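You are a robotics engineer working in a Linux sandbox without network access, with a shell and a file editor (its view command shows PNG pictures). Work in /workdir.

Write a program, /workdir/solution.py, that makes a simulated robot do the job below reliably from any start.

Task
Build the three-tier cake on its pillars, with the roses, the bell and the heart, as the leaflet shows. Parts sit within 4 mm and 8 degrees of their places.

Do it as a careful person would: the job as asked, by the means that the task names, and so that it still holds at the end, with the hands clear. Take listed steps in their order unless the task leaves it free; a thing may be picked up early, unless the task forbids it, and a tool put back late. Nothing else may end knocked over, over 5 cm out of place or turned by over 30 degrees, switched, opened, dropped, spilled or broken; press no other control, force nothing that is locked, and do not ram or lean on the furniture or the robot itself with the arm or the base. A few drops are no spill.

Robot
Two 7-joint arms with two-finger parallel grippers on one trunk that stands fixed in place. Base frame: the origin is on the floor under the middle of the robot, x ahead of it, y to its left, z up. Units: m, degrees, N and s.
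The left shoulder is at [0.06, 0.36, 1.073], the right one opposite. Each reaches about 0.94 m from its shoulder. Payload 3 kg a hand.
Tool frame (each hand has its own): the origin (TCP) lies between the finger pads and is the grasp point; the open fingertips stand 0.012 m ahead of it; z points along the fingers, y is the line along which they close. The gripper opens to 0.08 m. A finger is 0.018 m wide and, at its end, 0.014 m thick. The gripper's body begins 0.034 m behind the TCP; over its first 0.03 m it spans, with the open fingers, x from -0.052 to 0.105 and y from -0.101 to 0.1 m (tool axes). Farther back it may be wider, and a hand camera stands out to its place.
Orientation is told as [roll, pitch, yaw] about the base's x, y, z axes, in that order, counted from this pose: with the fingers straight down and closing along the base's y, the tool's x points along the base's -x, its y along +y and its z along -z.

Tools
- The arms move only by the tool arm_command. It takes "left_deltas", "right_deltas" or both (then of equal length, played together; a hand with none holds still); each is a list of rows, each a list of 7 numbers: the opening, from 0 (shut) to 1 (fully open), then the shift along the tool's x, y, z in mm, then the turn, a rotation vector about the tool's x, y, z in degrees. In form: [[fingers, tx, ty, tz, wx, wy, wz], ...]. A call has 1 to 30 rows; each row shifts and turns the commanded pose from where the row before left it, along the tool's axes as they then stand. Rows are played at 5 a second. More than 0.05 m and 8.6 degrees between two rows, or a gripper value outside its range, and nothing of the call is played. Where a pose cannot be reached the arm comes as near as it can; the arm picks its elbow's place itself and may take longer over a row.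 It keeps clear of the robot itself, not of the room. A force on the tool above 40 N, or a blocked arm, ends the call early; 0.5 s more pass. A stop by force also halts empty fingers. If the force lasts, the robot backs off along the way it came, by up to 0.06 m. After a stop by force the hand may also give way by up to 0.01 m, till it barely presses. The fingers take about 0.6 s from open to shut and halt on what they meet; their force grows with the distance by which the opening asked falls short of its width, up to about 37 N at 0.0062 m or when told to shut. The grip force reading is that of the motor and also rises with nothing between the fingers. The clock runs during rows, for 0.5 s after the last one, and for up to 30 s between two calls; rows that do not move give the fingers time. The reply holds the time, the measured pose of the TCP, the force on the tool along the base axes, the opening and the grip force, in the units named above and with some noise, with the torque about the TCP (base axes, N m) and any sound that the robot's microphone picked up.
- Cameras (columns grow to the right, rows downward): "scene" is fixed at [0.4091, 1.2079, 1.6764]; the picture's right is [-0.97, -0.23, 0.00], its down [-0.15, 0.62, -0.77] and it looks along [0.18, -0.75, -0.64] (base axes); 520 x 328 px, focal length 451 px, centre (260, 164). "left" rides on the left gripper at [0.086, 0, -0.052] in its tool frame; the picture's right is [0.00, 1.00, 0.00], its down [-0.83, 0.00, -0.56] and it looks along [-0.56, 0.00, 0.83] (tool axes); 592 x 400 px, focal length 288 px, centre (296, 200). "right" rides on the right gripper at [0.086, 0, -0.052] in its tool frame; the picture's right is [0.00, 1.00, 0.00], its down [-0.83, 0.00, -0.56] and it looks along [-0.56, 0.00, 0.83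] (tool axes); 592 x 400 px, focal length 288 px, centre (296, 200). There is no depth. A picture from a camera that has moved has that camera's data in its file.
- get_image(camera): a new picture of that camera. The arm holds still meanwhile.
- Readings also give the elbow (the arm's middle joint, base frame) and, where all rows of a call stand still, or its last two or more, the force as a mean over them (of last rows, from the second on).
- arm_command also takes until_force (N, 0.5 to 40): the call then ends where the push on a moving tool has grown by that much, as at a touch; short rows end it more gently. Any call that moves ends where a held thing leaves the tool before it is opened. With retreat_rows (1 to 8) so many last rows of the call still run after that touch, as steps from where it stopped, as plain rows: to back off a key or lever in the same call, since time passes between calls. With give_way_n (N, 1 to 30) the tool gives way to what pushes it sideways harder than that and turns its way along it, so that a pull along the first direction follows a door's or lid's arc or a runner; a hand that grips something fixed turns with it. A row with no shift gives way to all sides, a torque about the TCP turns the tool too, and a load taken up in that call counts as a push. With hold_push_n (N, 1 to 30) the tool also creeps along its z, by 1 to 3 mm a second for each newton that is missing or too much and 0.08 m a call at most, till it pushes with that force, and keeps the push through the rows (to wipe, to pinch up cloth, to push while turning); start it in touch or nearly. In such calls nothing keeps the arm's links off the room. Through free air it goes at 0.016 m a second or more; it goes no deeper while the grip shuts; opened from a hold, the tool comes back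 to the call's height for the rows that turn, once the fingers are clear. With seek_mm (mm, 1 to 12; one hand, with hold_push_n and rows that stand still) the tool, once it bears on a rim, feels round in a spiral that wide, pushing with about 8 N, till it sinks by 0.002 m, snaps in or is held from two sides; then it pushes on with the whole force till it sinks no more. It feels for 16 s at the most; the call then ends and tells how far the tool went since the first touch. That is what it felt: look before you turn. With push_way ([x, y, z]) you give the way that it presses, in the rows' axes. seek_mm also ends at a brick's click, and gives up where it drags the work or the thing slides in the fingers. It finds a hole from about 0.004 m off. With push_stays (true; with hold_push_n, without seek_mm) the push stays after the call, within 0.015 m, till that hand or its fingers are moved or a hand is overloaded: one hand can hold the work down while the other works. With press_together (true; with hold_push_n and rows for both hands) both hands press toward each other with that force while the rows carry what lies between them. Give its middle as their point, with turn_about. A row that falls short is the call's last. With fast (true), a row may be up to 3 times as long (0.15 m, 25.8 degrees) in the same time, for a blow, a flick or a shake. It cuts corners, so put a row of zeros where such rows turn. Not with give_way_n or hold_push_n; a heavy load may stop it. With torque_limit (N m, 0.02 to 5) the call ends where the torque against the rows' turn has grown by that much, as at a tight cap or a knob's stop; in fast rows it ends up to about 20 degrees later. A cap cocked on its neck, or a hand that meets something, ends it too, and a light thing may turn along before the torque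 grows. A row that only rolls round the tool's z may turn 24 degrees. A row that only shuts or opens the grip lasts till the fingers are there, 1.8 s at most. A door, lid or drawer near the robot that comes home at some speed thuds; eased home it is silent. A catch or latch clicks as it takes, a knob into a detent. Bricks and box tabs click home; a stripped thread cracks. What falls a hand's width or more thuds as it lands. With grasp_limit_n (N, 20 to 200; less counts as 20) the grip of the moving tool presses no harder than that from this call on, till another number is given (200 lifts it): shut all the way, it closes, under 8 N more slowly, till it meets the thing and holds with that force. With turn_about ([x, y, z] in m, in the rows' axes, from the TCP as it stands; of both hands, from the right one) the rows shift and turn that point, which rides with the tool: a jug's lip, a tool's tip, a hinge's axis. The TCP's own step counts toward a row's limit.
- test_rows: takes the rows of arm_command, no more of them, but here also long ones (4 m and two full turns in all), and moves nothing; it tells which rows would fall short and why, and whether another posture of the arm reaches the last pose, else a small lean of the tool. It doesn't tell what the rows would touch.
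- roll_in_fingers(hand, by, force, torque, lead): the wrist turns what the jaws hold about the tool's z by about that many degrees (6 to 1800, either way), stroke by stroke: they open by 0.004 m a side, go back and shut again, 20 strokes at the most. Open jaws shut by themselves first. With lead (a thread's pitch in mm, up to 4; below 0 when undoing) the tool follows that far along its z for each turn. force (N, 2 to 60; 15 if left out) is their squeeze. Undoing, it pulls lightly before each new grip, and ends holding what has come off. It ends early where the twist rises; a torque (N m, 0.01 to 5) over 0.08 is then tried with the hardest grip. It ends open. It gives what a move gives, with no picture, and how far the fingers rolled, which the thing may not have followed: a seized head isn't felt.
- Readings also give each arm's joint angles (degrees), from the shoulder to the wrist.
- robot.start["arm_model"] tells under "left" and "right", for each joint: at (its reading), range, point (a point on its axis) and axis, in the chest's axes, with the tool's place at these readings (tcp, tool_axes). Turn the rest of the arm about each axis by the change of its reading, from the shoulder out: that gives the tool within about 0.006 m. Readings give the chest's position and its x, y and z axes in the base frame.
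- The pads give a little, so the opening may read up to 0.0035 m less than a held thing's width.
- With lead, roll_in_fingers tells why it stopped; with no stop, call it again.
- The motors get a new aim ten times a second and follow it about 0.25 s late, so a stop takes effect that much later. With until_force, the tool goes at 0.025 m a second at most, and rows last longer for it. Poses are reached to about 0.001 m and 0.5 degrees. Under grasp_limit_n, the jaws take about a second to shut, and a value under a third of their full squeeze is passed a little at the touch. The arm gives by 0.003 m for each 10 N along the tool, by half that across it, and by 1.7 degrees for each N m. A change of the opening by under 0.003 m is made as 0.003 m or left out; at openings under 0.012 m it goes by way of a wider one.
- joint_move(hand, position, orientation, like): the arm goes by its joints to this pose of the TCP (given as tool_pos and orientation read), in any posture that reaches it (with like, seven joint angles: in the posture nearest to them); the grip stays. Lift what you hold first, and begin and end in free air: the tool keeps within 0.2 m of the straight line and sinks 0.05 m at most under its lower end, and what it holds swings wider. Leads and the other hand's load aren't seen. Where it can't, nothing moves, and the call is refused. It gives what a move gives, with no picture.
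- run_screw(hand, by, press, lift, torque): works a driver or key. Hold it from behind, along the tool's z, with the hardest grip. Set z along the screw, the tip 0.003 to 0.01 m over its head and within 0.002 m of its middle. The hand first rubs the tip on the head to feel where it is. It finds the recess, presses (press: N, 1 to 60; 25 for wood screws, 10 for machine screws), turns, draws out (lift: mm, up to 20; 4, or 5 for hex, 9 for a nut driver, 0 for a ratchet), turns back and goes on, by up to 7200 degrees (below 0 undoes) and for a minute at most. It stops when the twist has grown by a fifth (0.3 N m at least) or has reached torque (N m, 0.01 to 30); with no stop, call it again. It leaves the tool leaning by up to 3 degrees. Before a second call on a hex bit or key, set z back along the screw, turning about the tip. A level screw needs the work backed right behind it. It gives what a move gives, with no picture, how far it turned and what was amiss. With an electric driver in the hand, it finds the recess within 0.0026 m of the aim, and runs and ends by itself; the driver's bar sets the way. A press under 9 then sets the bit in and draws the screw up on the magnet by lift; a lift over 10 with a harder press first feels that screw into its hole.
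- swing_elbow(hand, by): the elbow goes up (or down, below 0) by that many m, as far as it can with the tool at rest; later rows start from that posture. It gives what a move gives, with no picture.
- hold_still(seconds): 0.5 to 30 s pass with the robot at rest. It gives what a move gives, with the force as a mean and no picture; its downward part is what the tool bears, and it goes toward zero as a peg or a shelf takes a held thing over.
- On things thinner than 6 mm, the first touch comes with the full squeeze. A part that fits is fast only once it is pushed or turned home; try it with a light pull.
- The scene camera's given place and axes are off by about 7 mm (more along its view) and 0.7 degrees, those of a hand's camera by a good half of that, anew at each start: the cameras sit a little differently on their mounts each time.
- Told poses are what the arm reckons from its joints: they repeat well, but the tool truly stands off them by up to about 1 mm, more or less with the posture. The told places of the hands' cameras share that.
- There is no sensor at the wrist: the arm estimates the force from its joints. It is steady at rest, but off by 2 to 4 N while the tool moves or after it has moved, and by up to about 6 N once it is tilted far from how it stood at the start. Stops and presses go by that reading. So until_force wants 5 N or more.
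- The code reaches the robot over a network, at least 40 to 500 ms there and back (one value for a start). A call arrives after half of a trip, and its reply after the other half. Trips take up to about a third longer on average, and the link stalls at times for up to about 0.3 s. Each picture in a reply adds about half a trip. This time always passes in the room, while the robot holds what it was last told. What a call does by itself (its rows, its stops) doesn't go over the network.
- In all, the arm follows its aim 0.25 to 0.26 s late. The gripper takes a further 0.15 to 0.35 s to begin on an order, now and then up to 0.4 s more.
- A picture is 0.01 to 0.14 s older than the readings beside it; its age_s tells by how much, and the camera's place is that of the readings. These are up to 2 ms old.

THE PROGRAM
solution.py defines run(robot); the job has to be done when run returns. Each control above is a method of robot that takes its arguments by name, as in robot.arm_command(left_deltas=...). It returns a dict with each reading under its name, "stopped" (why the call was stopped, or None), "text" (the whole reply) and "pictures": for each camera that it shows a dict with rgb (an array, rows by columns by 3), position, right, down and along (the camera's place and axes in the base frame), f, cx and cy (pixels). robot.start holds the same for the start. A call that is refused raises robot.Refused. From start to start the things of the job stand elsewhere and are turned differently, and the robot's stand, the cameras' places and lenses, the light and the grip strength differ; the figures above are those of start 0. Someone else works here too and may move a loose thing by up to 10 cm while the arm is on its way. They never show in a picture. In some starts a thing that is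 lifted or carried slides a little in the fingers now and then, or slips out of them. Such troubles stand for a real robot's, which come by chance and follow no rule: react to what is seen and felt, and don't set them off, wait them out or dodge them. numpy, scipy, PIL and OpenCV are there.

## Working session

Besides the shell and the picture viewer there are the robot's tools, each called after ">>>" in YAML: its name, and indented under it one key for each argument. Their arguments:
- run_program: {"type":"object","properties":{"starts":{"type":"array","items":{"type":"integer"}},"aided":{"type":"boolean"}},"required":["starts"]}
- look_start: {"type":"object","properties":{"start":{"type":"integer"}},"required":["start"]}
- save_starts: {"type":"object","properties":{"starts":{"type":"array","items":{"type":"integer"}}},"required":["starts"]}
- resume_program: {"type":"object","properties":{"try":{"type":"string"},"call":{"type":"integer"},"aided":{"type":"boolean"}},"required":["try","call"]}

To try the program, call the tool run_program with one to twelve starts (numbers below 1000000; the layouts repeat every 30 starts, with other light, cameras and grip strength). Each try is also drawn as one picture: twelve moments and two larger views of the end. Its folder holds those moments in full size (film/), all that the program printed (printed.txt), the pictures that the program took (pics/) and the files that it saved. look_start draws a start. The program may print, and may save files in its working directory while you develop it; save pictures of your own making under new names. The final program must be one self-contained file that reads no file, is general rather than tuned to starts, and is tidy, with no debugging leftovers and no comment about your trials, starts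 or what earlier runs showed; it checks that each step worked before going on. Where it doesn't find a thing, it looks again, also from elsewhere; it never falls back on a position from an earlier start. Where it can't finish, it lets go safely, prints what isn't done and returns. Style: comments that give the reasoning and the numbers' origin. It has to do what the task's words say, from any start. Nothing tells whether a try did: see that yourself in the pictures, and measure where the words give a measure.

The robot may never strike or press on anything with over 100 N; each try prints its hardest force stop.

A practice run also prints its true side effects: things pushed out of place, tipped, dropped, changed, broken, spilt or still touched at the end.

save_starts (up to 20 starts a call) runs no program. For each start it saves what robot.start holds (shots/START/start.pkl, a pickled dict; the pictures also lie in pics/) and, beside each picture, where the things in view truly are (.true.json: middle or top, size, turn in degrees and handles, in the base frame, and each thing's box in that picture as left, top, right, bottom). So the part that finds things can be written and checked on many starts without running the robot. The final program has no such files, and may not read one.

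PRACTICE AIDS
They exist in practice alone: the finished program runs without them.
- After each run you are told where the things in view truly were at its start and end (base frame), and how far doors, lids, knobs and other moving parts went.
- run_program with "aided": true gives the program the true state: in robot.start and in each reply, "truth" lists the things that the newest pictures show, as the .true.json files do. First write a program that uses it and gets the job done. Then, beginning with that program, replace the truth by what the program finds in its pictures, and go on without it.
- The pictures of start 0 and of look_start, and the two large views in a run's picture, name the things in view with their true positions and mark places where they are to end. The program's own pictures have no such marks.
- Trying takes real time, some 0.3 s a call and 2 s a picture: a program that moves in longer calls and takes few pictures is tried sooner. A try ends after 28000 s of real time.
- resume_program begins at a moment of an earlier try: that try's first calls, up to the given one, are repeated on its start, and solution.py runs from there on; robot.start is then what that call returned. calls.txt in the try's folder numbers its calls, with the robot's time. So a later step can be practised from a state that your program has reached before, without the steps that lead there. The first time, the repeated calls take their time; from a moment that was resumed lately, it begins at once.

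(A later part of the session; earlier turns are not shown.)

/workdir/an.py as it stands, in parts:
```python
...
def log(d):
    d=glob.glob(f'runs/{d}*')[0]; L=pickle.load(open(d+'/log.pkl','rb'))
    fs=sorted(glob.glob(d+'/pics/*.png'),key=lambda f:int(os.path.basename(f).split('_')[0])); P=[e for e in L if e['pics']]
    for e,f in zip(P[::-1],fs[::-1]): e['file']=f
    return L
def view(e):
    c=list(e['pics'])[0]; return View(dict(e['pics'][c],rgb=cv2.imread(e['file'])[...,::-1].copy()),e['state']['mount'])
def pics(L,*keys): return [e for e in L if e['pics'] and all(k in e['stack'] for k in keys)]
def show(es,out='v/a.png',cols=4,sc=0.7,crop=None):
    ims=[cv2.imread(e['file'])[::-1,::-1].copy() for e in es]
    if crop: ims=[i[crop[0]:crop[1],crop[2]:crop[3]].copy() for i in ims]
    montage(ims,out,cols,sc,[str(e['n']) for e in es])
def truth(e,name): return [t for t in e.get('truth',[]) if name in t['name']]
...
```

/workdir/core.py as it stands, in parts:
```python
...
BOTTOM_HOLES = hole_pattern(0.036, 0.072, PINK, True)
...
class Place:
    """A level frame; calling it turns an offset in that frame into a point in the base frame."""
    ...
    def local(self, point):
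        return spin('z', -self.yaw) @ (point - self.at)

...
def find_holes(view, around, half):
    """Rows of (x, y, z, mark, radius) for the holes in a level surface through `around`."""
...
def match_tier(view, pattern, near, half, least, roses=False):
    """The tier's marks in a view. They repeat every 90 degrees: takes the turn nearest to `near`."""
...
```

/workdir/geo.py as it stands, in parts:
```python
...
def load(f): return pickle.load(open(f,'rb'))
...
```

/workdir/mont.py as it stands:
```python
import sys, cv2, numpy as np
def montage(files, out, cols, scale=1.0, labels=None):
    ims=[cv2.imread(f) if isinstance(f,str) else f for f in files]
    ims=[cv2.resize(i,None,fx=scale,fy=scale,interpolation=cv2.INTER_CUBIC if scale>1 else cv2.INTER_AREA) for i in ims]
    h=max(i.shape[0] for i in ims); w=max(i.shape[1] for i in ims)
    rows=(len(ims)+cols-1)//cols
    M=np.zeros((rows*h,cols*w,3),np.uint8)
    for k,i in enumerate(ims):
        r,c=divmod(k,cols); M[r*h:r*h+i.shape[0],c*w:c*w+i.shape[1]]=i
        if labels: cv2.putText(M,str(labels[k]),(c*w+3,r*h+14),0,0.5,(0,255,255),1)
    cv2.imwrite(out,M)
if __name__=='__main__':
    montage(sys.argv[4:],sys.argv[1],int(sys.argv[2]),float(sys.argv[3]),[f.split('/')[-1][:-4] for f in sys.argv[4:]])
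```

>>> run_program:
  starts: [0,1,3,7,10,12,14,16,17,19,20,25]
  aided: true

```text
start 0: the program ran to its end; ended at 830 s after 486 calls; force stops 0; side effects: none; picture: runs/033_start0/film.png
truly, at the start (base frame, m): bottom cake tier middle [0.716, 0.183, 0.773], turned -87.0 degrees; middle cake tier middle [0.647, 0.536, 0.794], turned -89.0 degrees; top cake tier middle [0.783, 0.438, 0.792], turned -89.0 degrees; large sugar rose middle [0.603, -0.013, 0.766], turned -89.0 degrees; small sugar rose middle [0.66, -0.011, 0.764], turned -89.0 degrees; short pillar middle [0.776, -0.008, 0.78], turned -89.0 degrees; long pillar middle [0.836, -0.007, 0.789], turned -89.0 degrees; large sugar rose middle [0.604, -0.075, 0.766], turned -89.0 degrees; small sugar rose middle [0.661, -0.073, 0.764], turned -89.0 degrees; short pillar middle [0.777, -0.07, 0.78], turned -89.0 degrees; long pillar middle [0.837, -0.069, 0.789], turned -89.0 degrees; large sugar rose middle [0.605, -0.137, 0.766], turned -89.0 degrees; small sugar rose middle [0.662, -0.135, 0.764], turned -89.0 degrees; short pillar middle [0.778, -0.132, 0.78], turned -89.0 degrees; long pillar middle [0.838, -0.131, 0.789], turned -89.0 degrees; large sugar rose middle [0.607, -0.199, 0.766], turned -89.0 degrees
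truly, at the end (base frame, m): bottom cake tier middle [0.716, 0.183, 0.773], turned -87.0 degrees; middle cake tier middle [0.716, 0.183, 0.868], turned -85.0 degrees; top cake tier middle [0.715, 0.183, 0.949], turned -86.0 degrees; short pillar middle [0.737, 0.209, 0.895], turned -176.0 degrees; large sugar rose middle [0.712, 0.255, 0.806], turned -80.0 degrees; small sugar rose middle [0.711, 0.231, 0.893], turned -86.0 degrees; long pillar middle [0.754, 0.149, 0.802], turned -86.0 degrees; large sugar rose middle [0.721, 0.111, 0.806], turned -86.0 degrees; short pillar middle [0.69, 0.205, 0.895], turned -87.0 degrees; long pillar middle [0.677, 0.217, 0.802], turned -86.0 degrees; large sugar rose middle [0.644, 0.179, 0.806], turned -88.0 degrees; small sugar rose middle [0.668, 0.18, 0.893], turned -85.0 degrees; heart topper middle [0.715, 0.183, 0.982], turned -86.0 degrees
middle tier pushed [-0.1 -0.1  0.3] lean [-0.  -0.2  9. ]
middle tier down [0.7 1.1 2.7]
middle tier free [-2.2 -0.7  0.1]
middle tier short 1.2 [-1.3 -0.4 -0.1]
middle tier short 1.0 [-1.3 -0.2  0. ]
middle tier short -0.3 [-0.2  0.7 -0.3]
top tier pushed [-1.4  0.1 -0. ] lean [0.3 0.3 9. ]
top tier down [0.1 4.  4.2]
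top tier free [-1.5  0.4  1.6]
top tier short 1.1 [-1.8 -0.4  0. ]
top tier short 0.8 [-1.3 -0.3 -0. ]
top tier short 0.3 [-0.6 -0.1  0. ]
The cake is built.
calls 486

start 1: the program ran to its end; ended at 64 s after 55 calls; force stops 0; side effects: none; picture: runs/033_start1/film.png
truly, at the start (base frame, m): bottom cake tier middle [0.738, 0.193, 0.773], turned -99.0 degrees; middle cake tier middle [0.708, 0.578, 0.794], turned -79.0 degrees; top cake tier middle [0.859, 0.504, 0.792], turned -79.0 degrees; large sugar rose middle [0.588, -0.058, 0.766], turned -81.0 degrees; small sugar rose middle [0.644, -0.048, 0.764], turned -81.0 degrees; short pillar middle [0.759, -0.03, 0.78], turned -81.0 degrees; long pillar middle [0.818, -0.021, 0.789], turned -81.0 degrees; large sugar rose middle [0.597, -0.119, 0.766], turned -81.0 degrees; small sugar rose middle [0.654, -0.109, 0.764], turned -81.0 degrees; short pillar middle [0.768, -0.091, 0.78], turned -81.0 degrees; long pillar middle [0.828, -0.082, 0.789], turned -81.0 degrees; large sugar rose middle [0.607, -0.18, 0.766], turned -81.0 degrees; small sugar rose middle [0.663, -0.171, 0.764], turned -81.0 degrees; short pillar middle [0.778, -0.153, 0.78], turned -81.0 degrees; long pillar middle [0.837, -0.143, 0.789], turned -81.0 degrees; large sugar rose middle [0.617, -0.241, 0.766], turned -81.0 degrees
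truly, at the end (base frame, m): bottom cake tier middle [0.738, 0.193, 0.773], turned -99.0 degrees; middle cake tier middle [0.708, 0.578, 0.794], turned -79.0 degrees; top cake tier middle [0.859, 0.504, 0.792], turned -79.0 degrees; large sugar rose middle [0.449, -0.04, 0.766], turned -80.0 degrees; small sugar rose middle [0.504, -0.03, 0.764], turned -80.0 degrees; short pillar middle [0.619, -0.01, 0.78], turned -80.0 degrees; long pillar middle [0.676, 0.002, 0.79], turned -80.0 degrees; large sugar rose middle [0.459, -0.101, 0.765], turned -81.0 degrees; small sugar rose middle [0.515, -0.091, 0.764], turned -80.0 degrees; short pillar middle [0.63, -0.071, 0.78], turned -80.0 degrees; long pillar middle [0.687, -0.062, 0.79], turned -80.0 degrees; large sugar rose middle [0.47, -0.162, 0.766], turned -80.0 degrees; small sugar rose middle [0.526, -0.152, 0.764], turned -80.0 degrees; short pillar middle [0.641, -0.132, 0.78], turned -80.0 degrees; long pillar middle [0.698, -0.122, 0.79], turned -80.0 degrees; large sugar rose middle [0.481, -0.223, 0.766], turned -80.0 degrees
Stopped: the foam could not be drawn near enough. Not done: drawing the foam nearer, the bell, the large roses, the long pillars, the middle tier, the small roses, the short pillars, the top tier, the heart, putting the tray back, putting the foam back
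calls 55

start 3: the program ran to its end; ended at 744 s after 487 calls; force stops 1, the hardest at 40 N; side effects: none; picture: runs/033_start3/film.png
truly, at the start (base frame, m): bottom cake tier middle [0.759, 0.196, 0.773], turned -88.0 degrees; middle cake tier middle [0.686, 0.544, 0.794], turned -88.0 degrees; top cake tier middle [0.824, 0.448, 0.792], turned -88.0 degrees; large sugar rose middle [0.62, 0.009, 0.766], turned -94.0 degrees; small sugar rose middle [0.677, 0.005, 0.764], turned -94.0 degrees; short pillar middle [0.793, -0.004, 0.78], turned -94.0 degrees; long pillar middle [0.853, -0.008, 0.789], turned -94.0 degrees; large sugar rose middle [0.615, -0.053, 0.766], turned -94.0 degrees; small sugar rose middle [0.672, -0.057, 0.764], turned -94.0 degrees; short pillar middle [0.788, -0.066, 0.78], turned -94.0 degrees; long pillar middle [0.848, -0.07, 0.789], turned -94.0 degrees; large sugar rose middle [0.611, -0.115, 0.766], turned -94.0 degrees; small sugar rose middle [0.668, -0.119, 0.764], turned -94.0 degrees; short pillar middle [0.784, -0.127, 0.78], turned -94.0 degrees; long pillar middle [0.843, -0.132, 0.789], turned -94.0 degrees; large sugar rose middle [0.606, -0.177, 0.766], turned -94.0 degrees
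truly, at the end (base frame, m): bottom cake tier middle [0.759, 0.196, 0.773], turned -88.0 degrees; middle cake tier middle [0.76, 0.196, 0.868], turned -88.0 degrees; top cake tier middle [0.76, 0.195, 0.949], turned -87.0 degrees; short pillar middle [0.783, 0.22, 0.895], turned -179.0 degrees; large sugar rose middle [0.757, 0.268, 0.806], turned -80.0 degrees; small sugar rose middle [0.758, 0.244, 0.893], turned -88.0 degrees; long pillar middle [0.796, 0.161, 0.802], turned -88.0 degrees; large sugar rose middle [0.762, 0.123, 0.806], turned -88.0 degrees; short pillar middle [0.736, 0.218, 0.895], turned -89.0 degrees; long pillar middle [0.722, 0.23, 0.802], turned -88.0 degrees; large sugar rose middle [0.687, 0.194, 0.806], turned -88.0 degrees; small sugar rose middle [0.712, 0.195, 0.893], turned -89.0 degrees; long pillar middle [0.725, 0.158, 0.802], turned -88.0 degrees; sugar bell middle [0.76, 0.196, 0.809], turned -88.0 degrees; heart topper middle [0.76, 0.195, 0.982], turned -88.0 degrees; decoration board middle [0.609, -0.034, 0.75], turned -101.0 degrees
middle tier pushed [ 0.1  0.3 -0.3] lean [-0.1 -0.1  8.9]
middle tier down [1.6 1.6 2.3]
middle tier free [-1.5 -0.5 -0.3]
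middle tier short 1.6 [-1.3 -1.   0. ]
middle tier short 1.1 [-0.6 -1.  -0. ]
middle tier short 0.0 [ 0.1 -0.2  0.1]
top tier pushed [-0.6  0.2 -0. ] lean [-0.7  0.6  9. ]
top tier down [0.9 3.7 3.3]
top tier free [ 0.5 -0.7  0.4]
top tier short 0.4 [ 0.8 -0.8 -0. ]
  487 ['put_foam_back', 'g']  stopped in row 6 (left hand): the force on the tool passed its limit a [-1. -1.  0.]
Stopped: the left hand did not get to [ 0.556 -0.08   0.759] (stopped in row 6 (left hand): the force on the tool passed its limit at 40 N (the readings are from after the stop); the commanded pose is now the measured one). Not done: putting the foam back
calls 487

start 7: the program ran to its end; ended at 59 s after 55 calls; force stops 0; side effects: none; picture: runs/033_start7/film.png
truly, at the start (base frame, m): bottom cake tier middle [0.727, 0.2, 0.773], turned -99.0 degrees; middle cake tier middle [0.659, 0.594, 0.794], turned -88.0 degrees; top cake tier middle [0.798, 0.5, 0.792], turned -88.0 degrees; large sugar rose middle [0.579, -0.039, 0.766], turned -86.0 degrees; small sugar rose middle [0.636, -0.035, 0.764], turned -86.0 degrees; short pillar middle [0.752, -0.027, 0.78], turned -86.0 degrees; long pillar middle [0.812, -0.023, 0.789], turned -86.0 degrees; large sugar rose middle [0.583, -0.101, 0.766], turned -86.0 degrees; small sugar rose middle [0.64, -0.097, 0.764], turned -86.0 degrees; short pillar middle [0.756, -0.089, 0.78], turned -86.0 degrees; long pillar middle [0.816, -0.085, 0.789], turned -86.0 degrees; large sugar rose middle [0.587, -0.163, 0.766], turned -86.0 degrees; small sugar rose middle [0.645, -0.159, 0.764], turned -86.0 degrees; short pillar middle [0.76, -0.151, 0.78], turned -86.0 degrees; long pillar middle [0.82, -0.147, 0.789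], turned -86.0 degrees; large sugar rose middle [0.592, -0.225, 0.766], turned -86.0 degrees
truly, at the end (base frame, m): bottom cake tier middle [0.727, 0.2, 0.773], turned -99.0 degrees; middle cake tier middle [0.659, 0.594, 0.794], turned -88.0 degrees; top cake tier middle [0.798, 0.5, 0.792], turned -88.0 degrees; large sugar rose middle [0.579, -0.039, 0.766], turned -86.0 degrees; small sugar rose middle [0.636, -0.035, 0.764], turned -86.0 degrees; short pillar middle [0.752, -0.027, 0.78], turned -86.0 degrees; long pillar middle [0.812, -0.023, 0.789], turned -86.0 degrees; large sugar rose middle [0.583, -0.101, 0.766], turned -86.0 degrees; small sugar rose middle [0.64, -0.097, 0.764], turned -86.0 degrees; short pillar middle [0.756, -0.089, 0.78], turned -86.0 degrees; long pillar middle [0.816, -0.085, 0.789], turned -86.0 degrees; large sugar rose middle [0.587, -0.163, 0.766], turned -86.0 degrees; small sugar rose middle [0.645, -0.159, 0.764], turned -86.0 degrees; short pillar middle [0.76, -0.151, 0.78], turned -86.0 degrees; long pillar middle [0.82, -0.147, 0.789], turned -86.0 degrees; large sugar rose middle [0.592, -0.225, 0.766], turned -86.0 degrees
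Stopped: the camera could not be calibrated. Not done: finding the bottom tier, drawing the foam nearer, the bell, the large roses, the long pillars, the middle tier, the small roses, the short pillars, the top tier, the heart, putting the tray back, putting the foam back
calls 55

start 10: the program ran to its end; ended at 767 s after 476 calls; force stops 1, the hardest at 40 N; side effects: tc tray is still touched; picture: runs/033_start10/film.png
truly, at the start (base frame, m): bottom cake tier middle [0.734, 0.204, 0.773], turned -77.0 degrees; middle cake tier middle [0.672, 0.56, 0.794], turned -93.0 degrees; top cake tier middle [0.802, 0.453, 0.792], turned -93.0 degrees; large sugar rose middle [0.62, -0.045, 0.766], turned -90.0 degrees; small sugar rose middle [0.677, -0.045, 0.764], turned -90.0 degrees; short pillar middle [0.793, -0.045, 0.78], turned -90.0 degrees; long pillar middle [0.853, -0.046, 0.789], turned -90.0 degrees; large sugar rose middle [0.619, -0.107, 0.766], turned -90.0 degrees; small sugar rose middle [0.676, -0.107, 0.764], turned -90.0 degrees; short pillar middle [0.792, -0.107, 0.78], turned -90.0 degrees; long pillar middle [0.852, -0.108, 0.789], turned -90.0 degrees; large sugar rose middle [0.619, -0.169, 0.766], turned -90.0 degrees; small sugar rose middle [0.676, -0.169, 0.764], turned -90.0 degrees; short pillar middle [0.792, -0.169, 0.78], turned -90.0 degrees; long pillar middle [0.852, -0.17, 0.789], turned -90.0 degrees; large sugar rose middle [0.618, -0.231, 0.766], turned -90.0 degrees
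truly, at the end (base frame, m): bottom cake tier middle [0.734, 0.204, 0.773], turned -77.0 degrees; middle cake tier middle [0.734, 0.203, 0.868], turned -77.0 degrees; top cake tier middle [0.736, 0.202, 0.949], turned -77.0 degrees; short pillar middle [0.753, 0.231, 0.895], turned -165.0 degrees; long pillar middle [0.761, 0.247, 0.802], turned -78.0 degrees; large sugar rose middle [0.718, 0.274, 0.806], turned -65.0 degrees; small sugar rose middle [0.723, 0.248, 0.893], turned -77.0 degrees; short pillar middle [0.707, 0.22, 0.895], turned -77.0 degrees; long pillar middle [0.691, 0.231, 0.802], turned -77.0 degrees; large sugar rose middle [0.663, 0.188, 0.806], turned -77.0 degrees; small sugar rose middle [0.688, 0.192, 0.893], turned -76.0 degrees; heart topper middle [0.737, 0.202, 0.982], turned -77.0 degrees; tier tray middle [0.696, 0.502, 0.754], turned -100.0 degrees
missed bell (0, 0)
middle tier pushed [ 0.1 -0.1  0.3] lean [ 0.3 -0.5  8.1]
middle tier down [0.6 0.9 2.6]
middle tier free [-1.1 -1.6  0.5]
middle tier short 1.6 [-1.2 -1.1  0.3]
middle tier short 1.0 [-0.2 -1.1 -0.1]
middle tier short 0.7 [ 0.7 -1.3 -0.8]
middle tier short 0.7 [ 0.8 -1.5 -1. ]
top tier pushed [-0.1  0.1  0. ] lean [-0.  -0.7  9. ]
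top tier down [0.1 2.1 3.1]
top tier free [-1.6 -0.8  1.5]
top tier short 2.8 [-1.6 -2.3 -0. ]
top tier short 0.3 [ 1.  -0.8 -0. ]
  476 ['move_tray', 'put_tray_back']  stopped in row 19 (left hand): the force on the tool passed its limit  [ 1. -0.  1.]
Stopped: the left hand did not get to [0.577 0.524 0.759] (stopped in row 19 (left hand): the force on the tool passed its limit at 40 N (the readings are from after the stop); the commanded pose is now the measured one). Not done: putting the tray back, putting the foam back
calls 476

start 12: the program ran to its end; ended at 341 s after 243 calls; force stops 0; side effects: none; picture: runs/033_start12/film.png
truly, at the start (base frame, m): bottom cake tier middle [0.726, 0.225, 0.773], turned -86.0 degrees; middle cake tier middle [0.646, 0.594, 0.794], turned -87.0 degrees; top cake tier middle [0.786, 0.502, 0.792], turned -87.0 degrees; large sugar rose middle [0.606, 0.021, 0.766], turned -89.0 degrees; small sugar rose middle [0.663, 0.023, 0.764], turned -89.0 degrees; short pillar middle [0.779, 0.024, 0.78], turned -89.0 degrees; long pillar middle [0.839, 0.025, 0.789], turned -89.0 degrees; large sugar rose middle [0.607, -0.041, 0.766], turned -89.0 degrees; small sugar rose middle [0.664, -0.039, 0.764], turned -89.0 degrees; short pillar middle [0.78, -0.038, 0.78], turned -89.0 degrees; long pillar middle [0.84, -0.037, 0.789], turned -89.0 degrees; large sugar rose middle [0.608, -0.103, 0.766], turned -89.0 degrees; small sugar rose middle [0.665, -0.101, 0.764], turned -89.0 degrees; short pillar middle [0.781, -0.1, 0.78], turned -89.0 degrees; long pillar middle [0.841, -0.099, 0.789], turned -89.0 degrees; large sugar rose middle [0.609, -0.165, 0.766], turned -89.0 degrees
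truly, at the end (base frame, m): bottom cake tier middle [0.726, 0.226, 0.773], turned -86.0 degrees; middle cake tier middle [0.726, 0.226, 0.868], turned -86.0 degrees; top cake tier middle [0.675, 0.438, 0.792], turned -56.0 degrees; short pillar middle [0.636, 0.061, 0.78], turned -89.0 degrees; large sugar rose middle [0.722, 0.298, 0.806], turned -87.0 degrees; small sugar rose middle [0.521, -0.003, 0.764], turned -89.0 degrees; short pillar middle [0.637, -0.001, 0.78], turned -89.0 degrees; small sugar rose middle [0.522, -0.065, 0.764], turned -89.0 degrees; short pillar middle [0.639, -0.063, 0.78], turned -89.0 degrees; large sugar rose middle [0.655, 0.221, 0.806], turned -86.0 degrees; small sugar rose middle [0.524, -0.128, 0.764], turned -88.0 degrees; short pillar middle [0.64, -0.125, 0.78], turned -89.0 degrees; heart topper middle [0.583, -0.097, 0.78], turned -89.0 degrees; tier tray middle [0.575, 0.443, 0.754], turned -56.0 degrees
middle tier pushed [-0.1 -0.1 -0. ] lean [ 0.5 -0.5  8.7]
middle tier down [1.4 1.3 2.6]
middle tier free [-1.3 -1.4  0.3]
middle tier short 1.9 [-1.5 -1.1  0.4]
middle tier short 0.8 [-0.9 -0.3  0.4]
middle tier short -0.2 [-0.4  0.7  0.3]
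Stopped: it found no way there; nothing moved. Not done: the middle tier, the small roses, the short pillars, the top tier, the heart, putting the tray back, putting the foam back
calls 243

start 14: the program ran to its end; ended at 745 s after 482 calls; force stops 0; side effects: none; picture: runs/033_start14/film.png
truly, at the start (base frame, m): bottom cake tier middle [0.748, 0.233, 0.773], turned -92.0 degrees; middle cake tier middle [0.712, 0.589, 0.794], turned -83.0 degrees; top cake tier middle [0.859, 0.508, 0.792], turned -83.0 degrees; large sugar rose middle [0.615, 0.029, 0.766], turned -91.0 degrees; small sugar rose middle [0.672, 0.029, 0.764], turned -91.0 degrees; short pillar middle [0.788, 0.027, 0.78], turned -91.0 degrees; long pillar middle [0.848, 0.025, 0.789], turned -91.0 degrees; large sugar rose middle [0.614, -0.033, 0.766], turned -91.0 degrees; small sugar rose middle [0.671, -0.033, 0.764], turned -91.0 degrees; short pillar middle [0.787, -0.035, 0.78], turned -91.0 degrees; long pillar middle [0.847, -0.036, 0.789], turned -91.0 degrees; large sugar rose middle [0.612, -0.095, 0.766], turned -91.0 degrees; small sugar rose middle [0.67, -0.095, 0.764], turned -91.0 degrees; short pillar middle [0.786, -0.097, 0.78], turned -91.0 degrees; long pillar middle [0.846, -0.098, 0.789], turned -91.0 degrees; large sugar rose middle [0.611, -0.156, 0.766], turned -91.0 degrees
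truly, at the end (base frame, m): bottom cake tier middle [0.748, 0.233, 0.773], turned -92.0 degrees; middle cake tier middle [0.749, 0.232, 0.868], turned -92.0 degrees; top cake tier middle [0.748, 0.233, 0.949], turned -91.0 degrees; large sugar rose middle [0.75, 0.305, 0.806], turned -92.0 degrees; small sugar rose middle [0.751, 0.279, 0.893], turned -92.0 degrees; long pillar middle [0.783, 0.196, 0.802], turned -93.0 degrees; large sugar rose middle [0.745, 0.161, 0.806], turned -93.0 degrees; short pillar middle [0.726, 0.257, 0.895], turned -91.0 degrees; long pillar middle [0.713, 0.27, 0.802], turned -91.0 degrees; large sugar rose middle [0.676, 0.235, 0.806], turned -93.0 degrees; small sugar rose middle [0.702, 0.234, 0.893], turned -93.0 degrees; long pillar middle [0.711, 0.198, 0.802], turned -91.0 degrees; sugar bell middle [0.748, 0.232, 0.809], turned -93.0 degrees; heart topper middle [0.749, 0.233, 0.982], turned -93.0 degrees; decoration board middle [0.712, -0.052, 0.75], turned -91.0 degrees
missed large rose [ 0.    -0.072]
middle tier pushed [-0.1  0.1  1.5] lean [0.1 0.  8.2]
middle tier down [0.3 0.6 3.8]
middle tier free [-1.7 -0.2  1.6]
middle tier short 0.4 [-0.2 -0.5  0.7]
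top tier pushed [-0.3  0.1  0. ] lean [-1.  -0.2  9. ]
top tier down [-0.4  5.1  5.8]
top tier free [-2.1  1.9  1.2]
top tier short -0.9 [-1.1  1.5  0. ]
Stopped: the left hand did not get to [ 0.654 -0.064  0.91 ] (None). Not done: putting the foam back
calls 482

start 16: the program ran to its end; ended at 904 s after 536 calls; force stops 1, the hardest at 40 N; side effects: none; picture: runs/033_start16/film.png
truly, at the start (base frame, m): bottom cake tier middle [0.742, 0.186, 0.773], turned -83.0 degrees; middle cake tier middle [0.685, 0.586, 0.794], turned -80.0 degrees; top cake tier middle [0.836, 0.512, 0.792], turned -80.0 degrees; large sugar rose middle [0.609, -0.046, 0.766], turned -88.0 degrees; small sugar rose middle [0.666, -0.044, 0.764], turned -88.0 degrees; short pillar middle [0.782, -0.041, 0.78], turned -88.0 degrees; long pillar middle [0.842, -0.039, 0.789], turned -88.0 degrees; large sugar rose middle [0.611, -0.108, 0.766], turned -88.0 degrees; small sugar rose middle [0.668, -0.106, 0.764], turned -88.0 degrees; short pillar middle [0.784, -0.103, 0.78], turned -88.0 degrees; long pillar middle [0.844, -0.101, 0.789], turned -88.0 degrees; large sugar rose middle [0.613, -0.17, 0.766], turned -88.0 degrees; small sugar rose middle [0.67, -0.168, 0.764], turned -88.0 degrees; short pillar middle [0.786, -0.164, 0.78], turned -88.0 degrees; long pillar middle [0.846, -0.163, 0.789], turned -88.0 degrees; large sugar rose middle [0.615, -0.232, 0.766], turned -88.0 degrees
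truly, at the end (base frame, m): bottom cake tier middle [0.786, 0.159, 0.773], turned -95.0 degrees; middle cake tier middle [0.784, 0.159, 0.868], turned -95.0 degrees; top cake tier middle [0.784, 0.159, 0.949], turned -94.0 degrees; large sugar rose middle [0.792, 0.231, 0.806], turned -80.0 degrees; small sugar rose middle [0.789, 0.206, 0.893], turned -95.0 degrees; long pillar middle [0.818, 0.12, 0.802], turned -95.0 degrees; large sugar rose middle [0.779, 0.087, 0.806], turned -96.0 degrees; short pillar middle [0.763, 0.185, 0.895], turned -95.0 degrees; long pillar middle [0.753, 0.199, 0.802], turned -95.0 degrees; large sugar rose middle [0.714, 0.166, 0.806], turned -95.0 degrees; small sugar rose middle [0.737, 0.163, 0.893], turned -95.0 degrees; long pillar middle [0.747, 0.127, 0.802], turned -95.0 degrees; sugar bell middle [0.811, 0.161, 0.819], turned -60.0 degrees; heart topper middle [0.784, 0.159, 0.982], turned -95.0 degrees; decoration board middle [0.713, -0.098, 0.75], turned -88.0 degrees
missed bell (0, 0)
missed large rose [0.072 0.   ]
missed large rose [0.072 0.   ]
missed large rose [0.072 0.   ]
middle tier pushed [0.  0.  0.6] lean [ 0.  -0.   9.1]
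middle tier down [1.2 1.1 2.9]
middle tier free [-1.3 -0.9  0.7]
middle tier short 1.3 [-1.2 -0.7  0.4]
middle tier short 0.9 [-1.1 -0.3  0.5]
middle tier short 0.3 [-0.7  0.2  0.2]
top tier pushed [0.1 0.2 0. ] lean [-0.3 -0.4  9. ]
top tier down [0.5 3.5 4.1]
top tier free [-1.  -0.4  0.9]
top tier short 2.0 [-1.7 -1.5  0. ]
top tier short 1.5 [-0.9 -1.2  0. ]
top tier short 0.7 [-0.2 -0.7  0. ]
Stopped: the foam is not back in its place. Not done: putting the foam back
calls 536

start 17: the program ran to its end; ended at 348 s after 249 calls; force stops 0; side effects: none; picture: runs/033_start17/film.png
truly, at the start (base frame, m): bottom cake tier middle [0.715, 0.208, 0.773], turned -105.0 degrees; middle cake tier middle [0.712, 0.59, 0.794], turned -99.0 degrees; top cake tier middle [0.83, 0.471, 0.792], turned -99.0 degrees; large sugar rose middle [0.583, -0.034, 0.766], turned -87.0 degrees; small sugar rose middle [0.64, -0.03, 0.764], turned -87.0 degrees; short pillar middle [0.755, -0.023, 0.78], turned -87.0 degrees; long pillar middle [0.815, -0.019, 0.789], turned -87.0 degrees; large sugar rose middle [0.586, -0.096, 0.766], turned -87.0 degrees; small sugar rose middle [0.643, -0.092, 0.764], turned -87.0 degrees; short pillar middle [0.759, -0.085, 0.78], turned -87.0 degrees; long pillar middle [0.819, -0.081, 0.789], turned -87.0 degrees; large sugar rose middle [0.59, -0.158, 0.766], turned -87.0 degrees; small sugar rose middle [0.647, -0.154, 0.764], turned -87.0 degrees; short pillar middle [0.763, -0.147, 0.78], turned -87.0 degrees; long pillar middle [0.823, -0.143, 0.789], turned -87.0 degrees; large sugar rose middle [0.594, -0.22, 0.766], turned -87.0 degrees
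truly, at the end (base frame, m): bottom cake tier middle [0.715, 0.208, 0.773], turned -105.0 degrees; middle cake tier middle [0.717, 0.208, 0.868], turned -105.0 degrees; top cake tier middle [0.676, 0.425, 0.792], turned -56.0 degrees; small sugar rose middle [0.512, -0.002, 0.764], turned -86.0 degrees; short pillar middle [0.629, 0.005, 0.78], turned -86.0 degrees; large sugar rose middle [0.734, 0.278, 0.806], turned -105.0 degrees; small sugar rose middle [0.517, -0.065, 0.764], turned -86.0 degrees; short pillar middle [0.633, -0.057, 0.78], turned -86.0 degrees; small sugar rose middle [0.521, -0.127, 0.764], turned -86.0 degrees; short pillar middle [0.637, -0.119, 0.78], turned -86.0 degrees; small sugar rose middle [0.525, -0.188, 0.764], turned -86.0 degrees; short pillar middle [0.641, -0.181, 0.78], turned -86.0 degrees; heart topper middle [0.583, -0.155, 0.78], turned -86.0 degrees; tier tray middle [0.577, 0.43, 0.754], turned -55.0 degrees
middle tier pushed [-0.  -0.1  1.5] lean [-0.4 -1.8  7.2]
middle tier down [1.  0.6 3.5]
middle tier free [-3.9 -1.2  1.7]
middle tier short 3.4 [-3.4 -0.7  1.5]
middle tier short 0.9 [-1.  -0.1  0.7]
middle tier short -0.1 [-0.1  0.5  0.4]
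Stopped: the left hand did not get to [0.782 0.37  1.   ] (None). Not done: the middle tier, the small roses, the short pillars, the top tier, the heart, putting the tray back, putting the foam back
calls 249

start 19: the program ran to its end; ended at 786 s after 478 calls; force stops 0; side effects: tc board is still touched; picture: runs/033_start19/film.png
truly, at the start (base frame, m): bottom cake tier middle [0.745, 0.204, 0.773], turned -76.0 degrees; middle cake tier middle [0.664, 0.59, 0.794], turned -80.0 degrees; top cake tier middle [0.815, 0.515, 0.792], turned -80.0 degrees; large sugar rose middle [0.601, -0.017, 0.766], turned -92.0 degrees; small sugar rose middle [0.659, -0.019, 0.764], turned -92.0 degrees; short pillar middle [0.775, -0.022, 0.78], turned -92.0 degrees; long pillar middle [0.834, -0.024, 0.789], turned -92.0 degrees; large sugar rose middle [0.599, -0.079, 0.766], turned -92.0 degrees; small sugar rose middle [0.657, -0.081, 0.764], turned -92.0 degrees; short pillar middle [0.772, -0.084, 0.78], turned -92.0 degrees; long pillar middle [0.832, -0.086, 0.789], turned -92.0 degrees; large sugar rose middle [0.597, -0.141, 0.766], turned -92.0 degrees; small sugar rose middle [0.654, -0.142, 0.764], turned -92.0 degrees; short pillar middle [0.77, -0.146, 0.78], turned -92.0 degrees; long pillar middle [0.83, -0.148, 0.789], turned -92.0 degrees; large sugar rose middle [0.595, -0.203, 0.766], turned -92.0 degrees
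truly, at the end (base frame, m): bottom cake tier middle [0.745, 0.204, 0.773], turned -76.0 degrees; middle cake tier middle [0.743, 0.204, 0.868], turned -76.0 degrees; top cake tier middle [0.744, 0.205, 0.949], turned -76.0 degrees; short pillar middle [0.76, 0.232, 0.895], turned -168.0 degrees; long pillar middle [0.771, 0.247, 0.802], turned -76.0 degrees; large sugar rose middle [0.728, 0.274, 0.806], turned -77.0 degrees; small sugar rose middle [0.732, 0.25, 0.893], turned -75.0 degrees; long pillar middle [0.788, 0.177, 0.802], turned -77.0 degrees; large sugar rose middle [0.762, 0.134, 0.806], turned -76.0 degrees; short pillar middle [0.714, 0.221, 0.895], turned -76.0 degrees; long pillar middle [0.701, 0.23, 0.802], turned -77.0 degrees; large sugar rose middle [0.675, 0.187, 0.806], turned -77.0 degrees; small sugar rose middle [0.697, 0.193, 0.893], turned -86.0 degrees; long pillar middle [0.718, 0.16, 0.802], turned -77.0 degrees; sugar bell middle [0.745, 0.204, 0.809], turned -78.0 degrees; heart topper middle [0.744, 0.205, 0.982], turned -75.0 degrees
middle tier pushed [-0.2  0.3 -0.1] lean [0.1 0.4 9.2]
middle tier down [1.3 1.8 2.3]
middle tier free [-0.8 -1.7  0.4]
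middle tier short 1.9 [-1.5 -1.3  0.4]
middle tier short 0.4 [-1.3  0.4  0.3]
top tier pushed [-0.  -0.1  0. ] lean [-0.4 -0.7  9. ]
top tier down [-0.5  2.6  3.9]
top tier free [-1.9 -0.1  1.2]
top tier short 1.8 [-1.4 -1.3 -0. ]
top tier short 1.0 [-0.5 -0.9 -0. ]
top tier short -0.2 [ 0.1  0.2 -0. ]
Stopped: the left hand did not get to [ 0.54  -0.108  0.759] (None). Not done: putting the foam back
calls 478

start 20: the program ran to its end; ended at 339 s after 224 calls; force stops 0; side effects: tc long3 is still touched; picture: runs/033_start20/film.png
truly, at the start (base frame, m): bottom cake tier middle [0.747, 0.235, 0.773], turned -92.0 degrees; middle cake tier middle [0.661, 0.569, 0.794], turned -86.0 degrees; top cake tier middle [0.802, 0.477, 0.792], turned -86.0 degrees; large sugar rose middle [0.582, -0.005, 0.766], turned -91.0 degrees; small sugar rose middle [0.639, -0.005, 0.764], turned -91.0 degrees; short pillar middle [0.755, -0.007, 0.78], turned -91.0 degrees; long pillar middle [0.815, -0.008, 0.789], turned -91.0 degrees; large sugar rose middle [0.581, -0.067, 0.766], turned -91.0 degrees; small sugar rose middle [0.638, -0.067, 0.764], turned -91.0 degrees; short pillar middle [0.754, -0.069, 0.78], turned -91.0 degrees; long pillar middle [0.814, -0.07, 0.789], turned -91.0 degrees; large sugar rose middle [0.58, -0.129, 0.766], turned -91.0 degrees; small sugar rose middle [0.637, -0.129, 0.764], turned -91.0 degrees; short pillar middle [0.753, -0.131, 0.78], turned -91.0 degrees; long pillar middle [0.813, -0.132, 0.789], turned -91.0 degrees; large sugar rose middle [0.579, -0.191, 0.766], turned -91.0 degrees
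truly, at the end (base frame, m): bottom cake tier middle [0.747, 0.235, 0.773], turned -92.0 degrees; middle cake tier middle [0.661, 0.569, 0.794], turned -86.0 degrees; top cake tier middle [0.802, 0.477, 0.792], turned -86.0 degrees; small sugar rose middle [0.544, 0.078, 0.764], turned -91.0 degrees; short pillar middle [0.661, 0.074, 0.78], turned -91.0 degrees; long pillar middle [0.784, 0.27, 0.802], turned -92.0 degrees; large sugar rose middle [0.749, 0.306, 0.806], turned -91.0 degrees; small sugar rose middle [0.543, 0.016, 0.764], turned -91.0 degrees; short pillar middle [0.66, 0.012, 0.78], turned -91.0 degrees; long pillar middle [0.781, 0.198, 0.802], turned -92.0 degrees; large sugar rose middle [0.744, 0.163, 0.806], turned -92.0 degrees; small sugar rose middle [0.542, -0.046, 0.764], turned -91.0 degrees; short pillar middle [0.658, -0.05, 0.78], turned -91.0 degrees; long pillar middle [0.712, 0.272, 0.802], turned -92.0 degrees; large sugar rose middle [0.675, 0.237, 0.806], turned -93.0 degrees; small sugar rose middle [0.54, -0.108, 0.764], turned -91.0 degrees
Stopped: the long pillar did not go into its hole. Not done: the long pillars, the middle tier, the small roses, the short pillars, the top tier, the heart, putting the tray back, putting the foam back
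calls 224

start 25: the program ran to its end; ended at 770 s after 481 calls; force stops 1, the hardest at 40 N; side effects: tc tray is still touched; picture: runs/033_start25/film.png
truly, at the start (base frame, m): bottom cake tier middle [0.765, 0.182, 0.773], turned -88.0 degrees; middle cake tier middle [0.718, 0.537, 0.794], turned -76.0 degrees; top cake tier middle [0.874, 0.473, 0.792], turned -76.0 degrees; large sugar rose middle [0.596, -0.003, 0.766], turned -90.0 degrees; small sugar rose middle [0.653, -0.002, 0.764], turned -90.0 degrees; short pillar middle [0.769, -0.002, 0.78], turned -90.0 degrees; long pillar middle [0.829, -0.002, 0.789], turned -90.0 degrees; large sugar rose middle [0.596, -0.065, 0.766], turned -90.0 degrees; small sugar rose middle [0.653, -0.064, 0.764], turned -90.0 degrees; short pillar middle [0.769, -0.064, 0.78], turned -90.0 degrees; long pillar middle [0.829, -0.064, 0.789], turned -90.0 degrees; large sugar rose middle [0.596, -0.127, 0.766], turned -90.0 degrees; small sugar rose middle [0.653, -0.126, 0.764], turned -90.0 degrees; short pillar middle [0.769, -0.126, 0.78], turned -90.0 degrees; long pillar middle [0.829, -0.126, 0.789], turned -90.0 degrees; large sugar rose middle [0.596, -0.189, 0.766], turned -90.0 degrees
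truly, at the end (base frame, m): bottom cake tier middle [0.765, 0.182, 0.773], turned -88.0 degrees; middle cake tier middle [0.765, 0.181, 0.868], turned -87.0 degrees; top cake tier middle [0.765, 0.183, 0.949], turned -87.0 degrees; small sugar rose middle [0.812, 0.184, 0.893], turned -86.0 degrees; short pillar middle [0.787, 0.206, 0.895], turned -176.0 degrees; long pillar middle [0.799, 0.219, 0.802], turned -93.0 degrees; large sugar rose middle [0.762, 0.254, 0.806], turned -73.0 degrees; small sugar rose middle [0.762, 0.229, 0.893], turned -87.0 degrees; large sugar rose middle [0.768, 0.109, 0.806], turned -88.0 degrees; short pillar middle [0.74, 0.204, 0.895], turned -88.0 degrees; long pillar middle [0.727, 0.216, 0.802], turned -89.0 degrees; large sugar rose middle [0.693, 0.179, 0.806], turned -87.0 degrees; small sugar rose middle [0.717, 0.179, 0.893], turned -88.0 degrees; long pillar middle [0.73, 0.144, 0.802], turned -87.0 degrees; heart topper middle [0.765, 0.183, 0.982], turned -86.0 degrees; tier tray middle [0.758, 0.495, 0.754], turned -83.0 degrees
middle tier pushed [-0.2 -0.5  0. ] lean [0.4 0.  9.3]
middle tier down [1.5 1.7 3. ]
middle tier free [-1.7 -0.9  0.4]
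middle tier short 1.8 [-1.4 -1.   0.5]
middle tier short 1.1 [-1.2 -0.3  0.5]
middle tier short 0.1 [-0.7  0.6  0.5]
top tier pushed [ 0.1 -0.4 -0. ] lean [-0.  -0.6  9. ]
top tier down [0.4 1.4 4.1]
top tier free [-1.2 -0.9 -0.1]
top tier short -0.1 [-1.   0.6 -0. ]
  481 ['move_tray', 'put_tray_back']  stopped in row 27 (left hand): the force on the tool passed its limit  [-4.  2.  1.]
Stopped: the left hand did not get to [0.636 0.475 0.759] (stopped in row 27 (left hand): the force on the tool passed its limit at 40 N (the readings are from after the stop); the commanded pose is now the measured one). Not done: putting the tray back, putting the foam back
calls 481
```

```bash
cd /workdir && python3 - <<'E'
from an import *
L=log('033_start7')
show(pics(L)[:12],cols=4,sc=0.55)
for e in pics(L)[:16]:
    v=view(e); c=Place(*e['state']['cake']) if 'cake' in e['state'] else Place([0.727,0.2,0.8065],0)
    h=find_holes(v,c.at,0.2); m=match_tier(v,BOTTOM_HOLES,c,0.2,5); print(e['n'],c.at,round(c.yaw),len(h),m and (len(m.seen),m.place.at,round(m.place.yaw,1),round(m.error*1000,2)))
E
```

```text
3 [0.727  0.2    0.8065] 0 9 None
5 [0.727  0.2    0.8065] 0 10 (7, array([0.7383, 0.1926, 0.8065]), -8.8, np.float64(2.49))
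7 [0.727  0.2    0.8065] 0 9 (6, array([0.7316, 0.1947, 0.8065]), -8.8, np.float64(3.02))
9 [0.7316 0.1947 0.8065] -9 9 (6, array([0.7331, 0.196 , 0.8065]), -8.8, np.float64(3.15))
11 [0.7316 0.1947 0.8065] -9 9 None
13 [0.7316 0.1947 0.8065] -9 9 None
15 [0.7316 0.1947 0.8065] -9 9 None
17 [0.7316 0.1947 0.8065] -9 9 None
19 [0.7316 0.1947 0.8065] -9 9 (5, array([0.7242, 0.1936, 0.8065]), -8.8, np.float64(3.14))
21 [0.7316 0.1947 0.8065] -9 9 (7, array([0.7325, 0.1947, 0.8065]), -8.8, np.float64(2.58))
23 [0.7316 0.1947 0.8065] -9 9 (6, array([0.7317, 0.1949, 0.8065]), -8.8, np.float64(3.12))
25 [0.7317 0.1949 0.8065] -9 9 (6, array([0.7329, 0.196 , 0.8065]), -8.7, np.float64(3.14))
27 [0.7317 0.1949 0.8065] -9 9 (6, array([0.7333, 0.2041, 0.8065]), -8.8, np.float64(3.26))
29 [0.7317 0.1949 0.8065] -9 9 None
31 [0.7317 0.1949 0.8065] -9 9 None
33 [0.7317 0.1949 0.8065] -9 9 None
```

View /workdir/v/a.png

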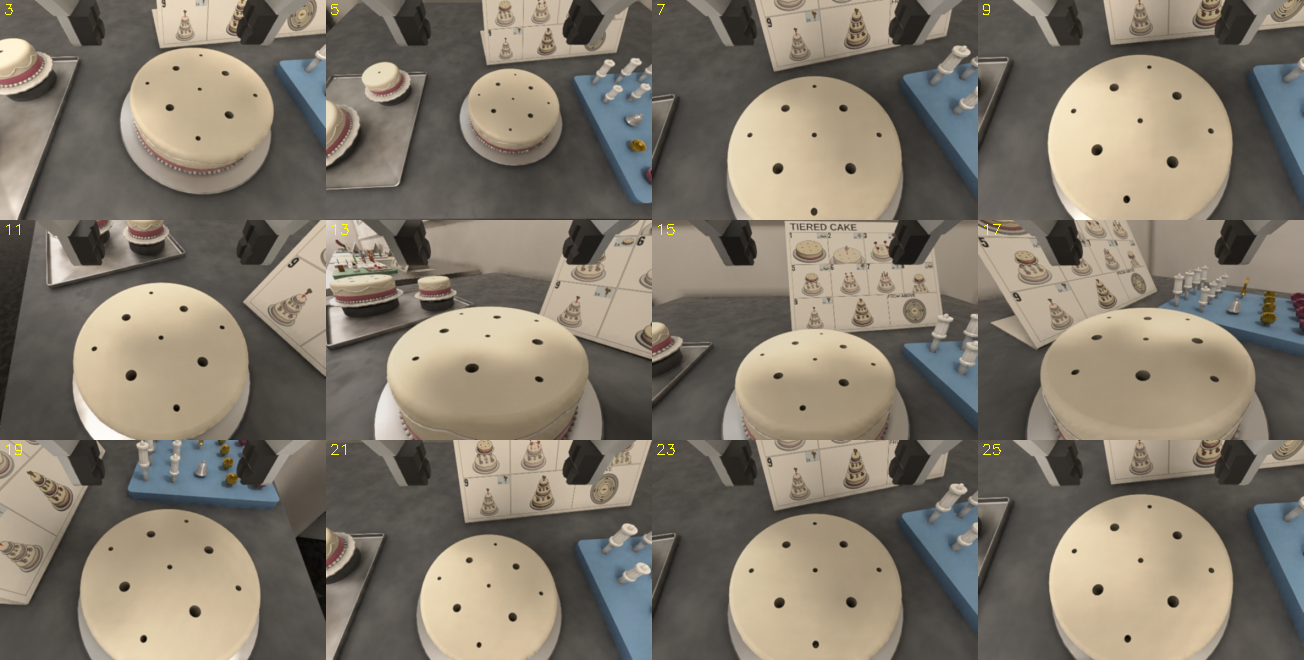

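```bash
cd /workdir && python3 - <<'E'
from an import *
L=log('033_start7')
for e in pics(L)[2:5]:
    v=view(e); c=Place([0.727,0.2,0.8065],-9)
    h=find_holes(v,c.at,0.2); print(e['n'],v.focal,v.at); print(np.array([np.r_[c.local(x[:3])[:2]*1000,x[4]*1000] for x in h]).round(1).T)
print(truth(e,'cake'),truth(e,'pillar')[:2],truth(e,'rose')[:2])
import json
for s in range(30):
    T=[]
    for f in glob.glob(f'shots/{s}/pics/*.true.json'):
        j=json.load(open(f)); T+= j if isinstance(j,list) else j.get('things',j.get('truth',[]))
    d={t['name']:t['size'] for t in T}
    print(s,[d.get(k) for k in ('bottom cake tier','middle cake tier','top cake tier','long pillar','short pillar')])
E
```

```text
7 288.3 [0.6533 0.205  0.979 ]
[[-70.  -31.6 -31.9   6.9   6.5   6.1  45.2  44.7  83.5]
 [ -5.8 -44.   32.5 -82.3  -5.6  70.7 -43.8  32.8  -5.3]
 [  3.    5.6   5.6   2.9   2.8   2.8   5.5   5.5   2.6]]
9 288.3 [0.667  0.1943 0.9686]
[[-68.9 -30.4 -30.7   8.1   7.7   7.4  46.5  46.1  84.9]
 [ -4.4 -42.6  34.  -80.9  -4.2  72.4 -42.4  34.4  -3.8]
 [  2.9   5.6   5.6   2.9   2.9   2.8   5.6   5.5   2.7]]
11 288.3 [0.7025 0.1129 0.9676]
[[-70.1 -31.6 -31.8   7.    6.8   6.7  45.6  45.5  84.2]
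 [  6.1 -32.1  45.1 -70.4   6.7  84.2 -31.7  45.7   7.2]
 [  2.8   5.6   5.4   2.9   2.8   2.6   5.6   5.4   2.7]]
[{'name': 'bottom cake tier', 'centre': [0.727, 0.2, 0.773], 'size': [0.24, 0.24, 0.067], 'yaw': -99.0, 'tilt': 0, 'foot_top_z': [0.74, 0.807]}, {'name': 'middle cake tier', 'centre': [0.659, 0.594, 0.794], 'size': [0.156, 0.156, 0.053], 'yaw': -88.0, 'tilt': 0, 'foot_top_z': [0.768, 0.821]}, {'name': 'top cake tier', 'centre': [0.798, 0.5, 0.792], 'size': [0.106, 0.106, 0.049], 'yaw': -88.0, 'tilt': 0, 'foot_top_z': [0.768, 0.817]}] [{'name': 'short pillar', 'centre': [0.752, -0.027, 0.78], 'size': [0.017, 0.017, 0.072], 'yaw': -86.0, 'tilt': 0, 'foot_top_z': [0.744, 0.816]}, {'name': 'long pillar', 'centre': [0.812, -0.023, 0.789], 'size': [0.02, 0.02, 0.091], 'yaw': -86.0, 'tilt': 0, 'foot_top_z': [0.744, 0.835]}] [{'name': 'large sugar rose', 'centre': [0.579, -0.039, 0.766], 'size': [0.031, 0.031, 0.043], 'yaw': -86.0, 'tilt': 2, 'foot_top_z': [0.743, 0.788]}, {'name': 'small sugar rose', 'centre': [0.636, -0.035, 0.764], 'size': [0.023, 0.023, 0.04], 'yaw': -86.0, 'tilt': 0, 'foot_top_z': [0.744, 0.784]}]
0 [[0.24, 0.24, 0.067], [0.156, 0.156, 0.053], [0.106, 0.106, 0.049], [0.02, 0.02, 0.091], [0.017, 0.017, 0.072]]
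1 [[0.24, 0.24, 0.067], [0.156, 0.156, 0.053], [0.106, 0.106, 0.049], [0.02, 0.02, 0.091], [0.017, 0.017, 0.072]]
2 [[0.24, 0.24, 0.067], [0.156, 0.156, 0.053], [0.106, 0.106, 0.049], [0.02, 0.02, 0.091], [0.017, 0.017, 0.072]]
3 [[0.24, 0.24, 0.067], [0.156, 0.156, 0.053], [0.106, 0.106, 0.049], [0.02, 0.02, 0.091], [0.017, 0.017, 0.072]]
4 [[0.24, 0.24, 0.067], [0.156, 0.156, 0.053], [0.106, 0.106, 0.049], [0.02, 0.02, 0.091], [0.017, 0.017, 0.072]]
5 [[0.24, 0.24, 0.067], [0.156, 0.156, 0.053], [0.106, 0.106, 0.049], [0.02, 0.02, 0.091], [0.017, 0.017, 0.072]]
6 [[0.24, 0.24, 0.067], [0.156, 0.156, 0.053], [0.106, 0.106, 0.049], [0.02, 0.02, 0.091], [0.017, 0.017, 0.072]]
7 [[0.24, 0.24, 0.067], [0.156, 0.156, 0.053], [0.106, 0.106, 0.049], [0.02, 0.02, 0.091], [0.017, 0.017, 0.072]]
8 [[0.24, 0.24, 0.067], [0.156, 0.156, 0.053], [0.106, 0.106, 0.049], [0.02, 0.02, 0.091], [0.017, 0.017, 0.072]]
9 [[0.24, 0.24, 0.067], [0.156, 0.156, 0.053], [0.106, 0.106, 0.049], [0.02, 0.02, 0.091], [0.017, 0.017, 0.072]]
10 [[0.24, 0.24, 0.067], [0.156, 0.156, 0.053], [0.106, 0.106, 0.049], [0.02, 0.02, 0.091], [0.017, 0.017, 0.072]]
11 [[0.24, 0.24, 0.067], [0.156, 0.156, 0.053], [0.106, 0.106, 0.049], [0.02, 0.02, 0.091], [0.017, 0.017, 0.072]]
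12 [[0.24, 0.24, 0.067], [0.156, 0.156, 0.053], [0.106, 0.106, 0.049], [0.02, 0.02, 0.091], [0.017, 0.017, 0.072]]
13 [[0.24, 0.24, 0.067], [0.156, 0.156, 0.053], [0.106, 0.106, 0.049], [0.02, 0.02, 0.091], [0.017, 0.017, 0.072]]
14 [[0.24, 0.24, 0.067], [0.156, 0.156, 0.053], [0.106, 0.106, 0.049], [0.02, 0.02, 0.091], [0.017, 0.017, 0.072]]
15 [[0.24, 0.24, 0.067], [0.156, 0.156, 0.053], [0.106, 0.106, 0.049], [0.02, 0.02, 0.091], [0.017, 0.017, 0.072]]
16 [[0.24, 0.24, 0.067], [0.156, 0.156, 0.053], [0.106, 0.106, 0.049], [0.02, 0.02, 0.091], [0.017, 0.017, 0.072]]
17 [[0.24, 0.24, 0.067], [0.156, 0.156, 0.053], [0.106, 0.106, 0.049], [0.02, 0.02, 0.091], [0.017, 0.017, 0.072]]
18 [[0.24, 0.24, 0.067], [0.156, 0.156, 0.053], [0.106, 0.106, 0.049], [0.02, 0.02, 0.091], [0.017, 0.017, 0.072]]
19 [[0.24, 0.24, 0.067], [0.156, 0.156, 0.053], [0.106, 0.106, 0.049], [0.02, 0.02, 0.091], [0.017, 0.017, 0.072]]
20 [[0.24, 0.24, 0.067], [0.156, 0.156, 0.053], [0.106, 0.106, 0.049], [0.02, 0.02, 0.091], [0.017, 0.017, 0.072]]
21 [[0.24, 0.24, 0.067], [0.156, 0.156, 0.053], [0.106, 0.106, 0.049], [0.02, 0.02, 0.091], [0.017, 0.017, 0.072]]
22 [[0.24, 0.24, 0.067], [0.156, 0.156, 0.053], [0.106, 0.106, 0.049], [0.02, 0.02, 0.091], [0.017, 0.017, 0.072]]
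23 [[0.24, 0.24, 0.067], [0.156, 0.156, 0.053], [0.106, 0.106, 0.049], [0.02, 0.02, 0.091], [0.017, 0.017, 0.072]]
24 [[0.24, 0.24, 0.067], [0.156, 0.156, 0.053], [0.106, 0.106, 0.049], [0.02, 0.02, 0.091], [0.017, 0.017, 0.072]]
25 [[0.24, 0.24, 0.067], [0.156, 0.156, 0.053], [0.106, 0.106, 0.049], [0.02, 0.02, 0.091], [0.017, 0.017, 0.072]]
26 [[0.24, 0.24, 0.067], [0.156, 0.156, 0.053], [0.106, 0.106, 0.049], [0.02, 0.02, 0.091], [0.017, 0.017, 0.072]]
27 [[0.24, 0.24, 0.067], [0.156, 0.156, 0.053], [0.106, 0.106, 0.049], [0.02, 0.02, 0.091], [0.017, 0.017, 0.072]]
28 [[0.24, 0.24, 0.067], [0.156, 0.156, 0.053], [0.106, 0.106, 0.049], [0.02, 0.02, 0.091], [0.017, 0.017, 0.072]]
29 [[0.24, 0.24, 0.067], [0.156, 0.156, 0.053], [0.106, 0.106, 0.049], [0.02, 0.02, 0.091], [0.017, 0.017, 0.072]]
```

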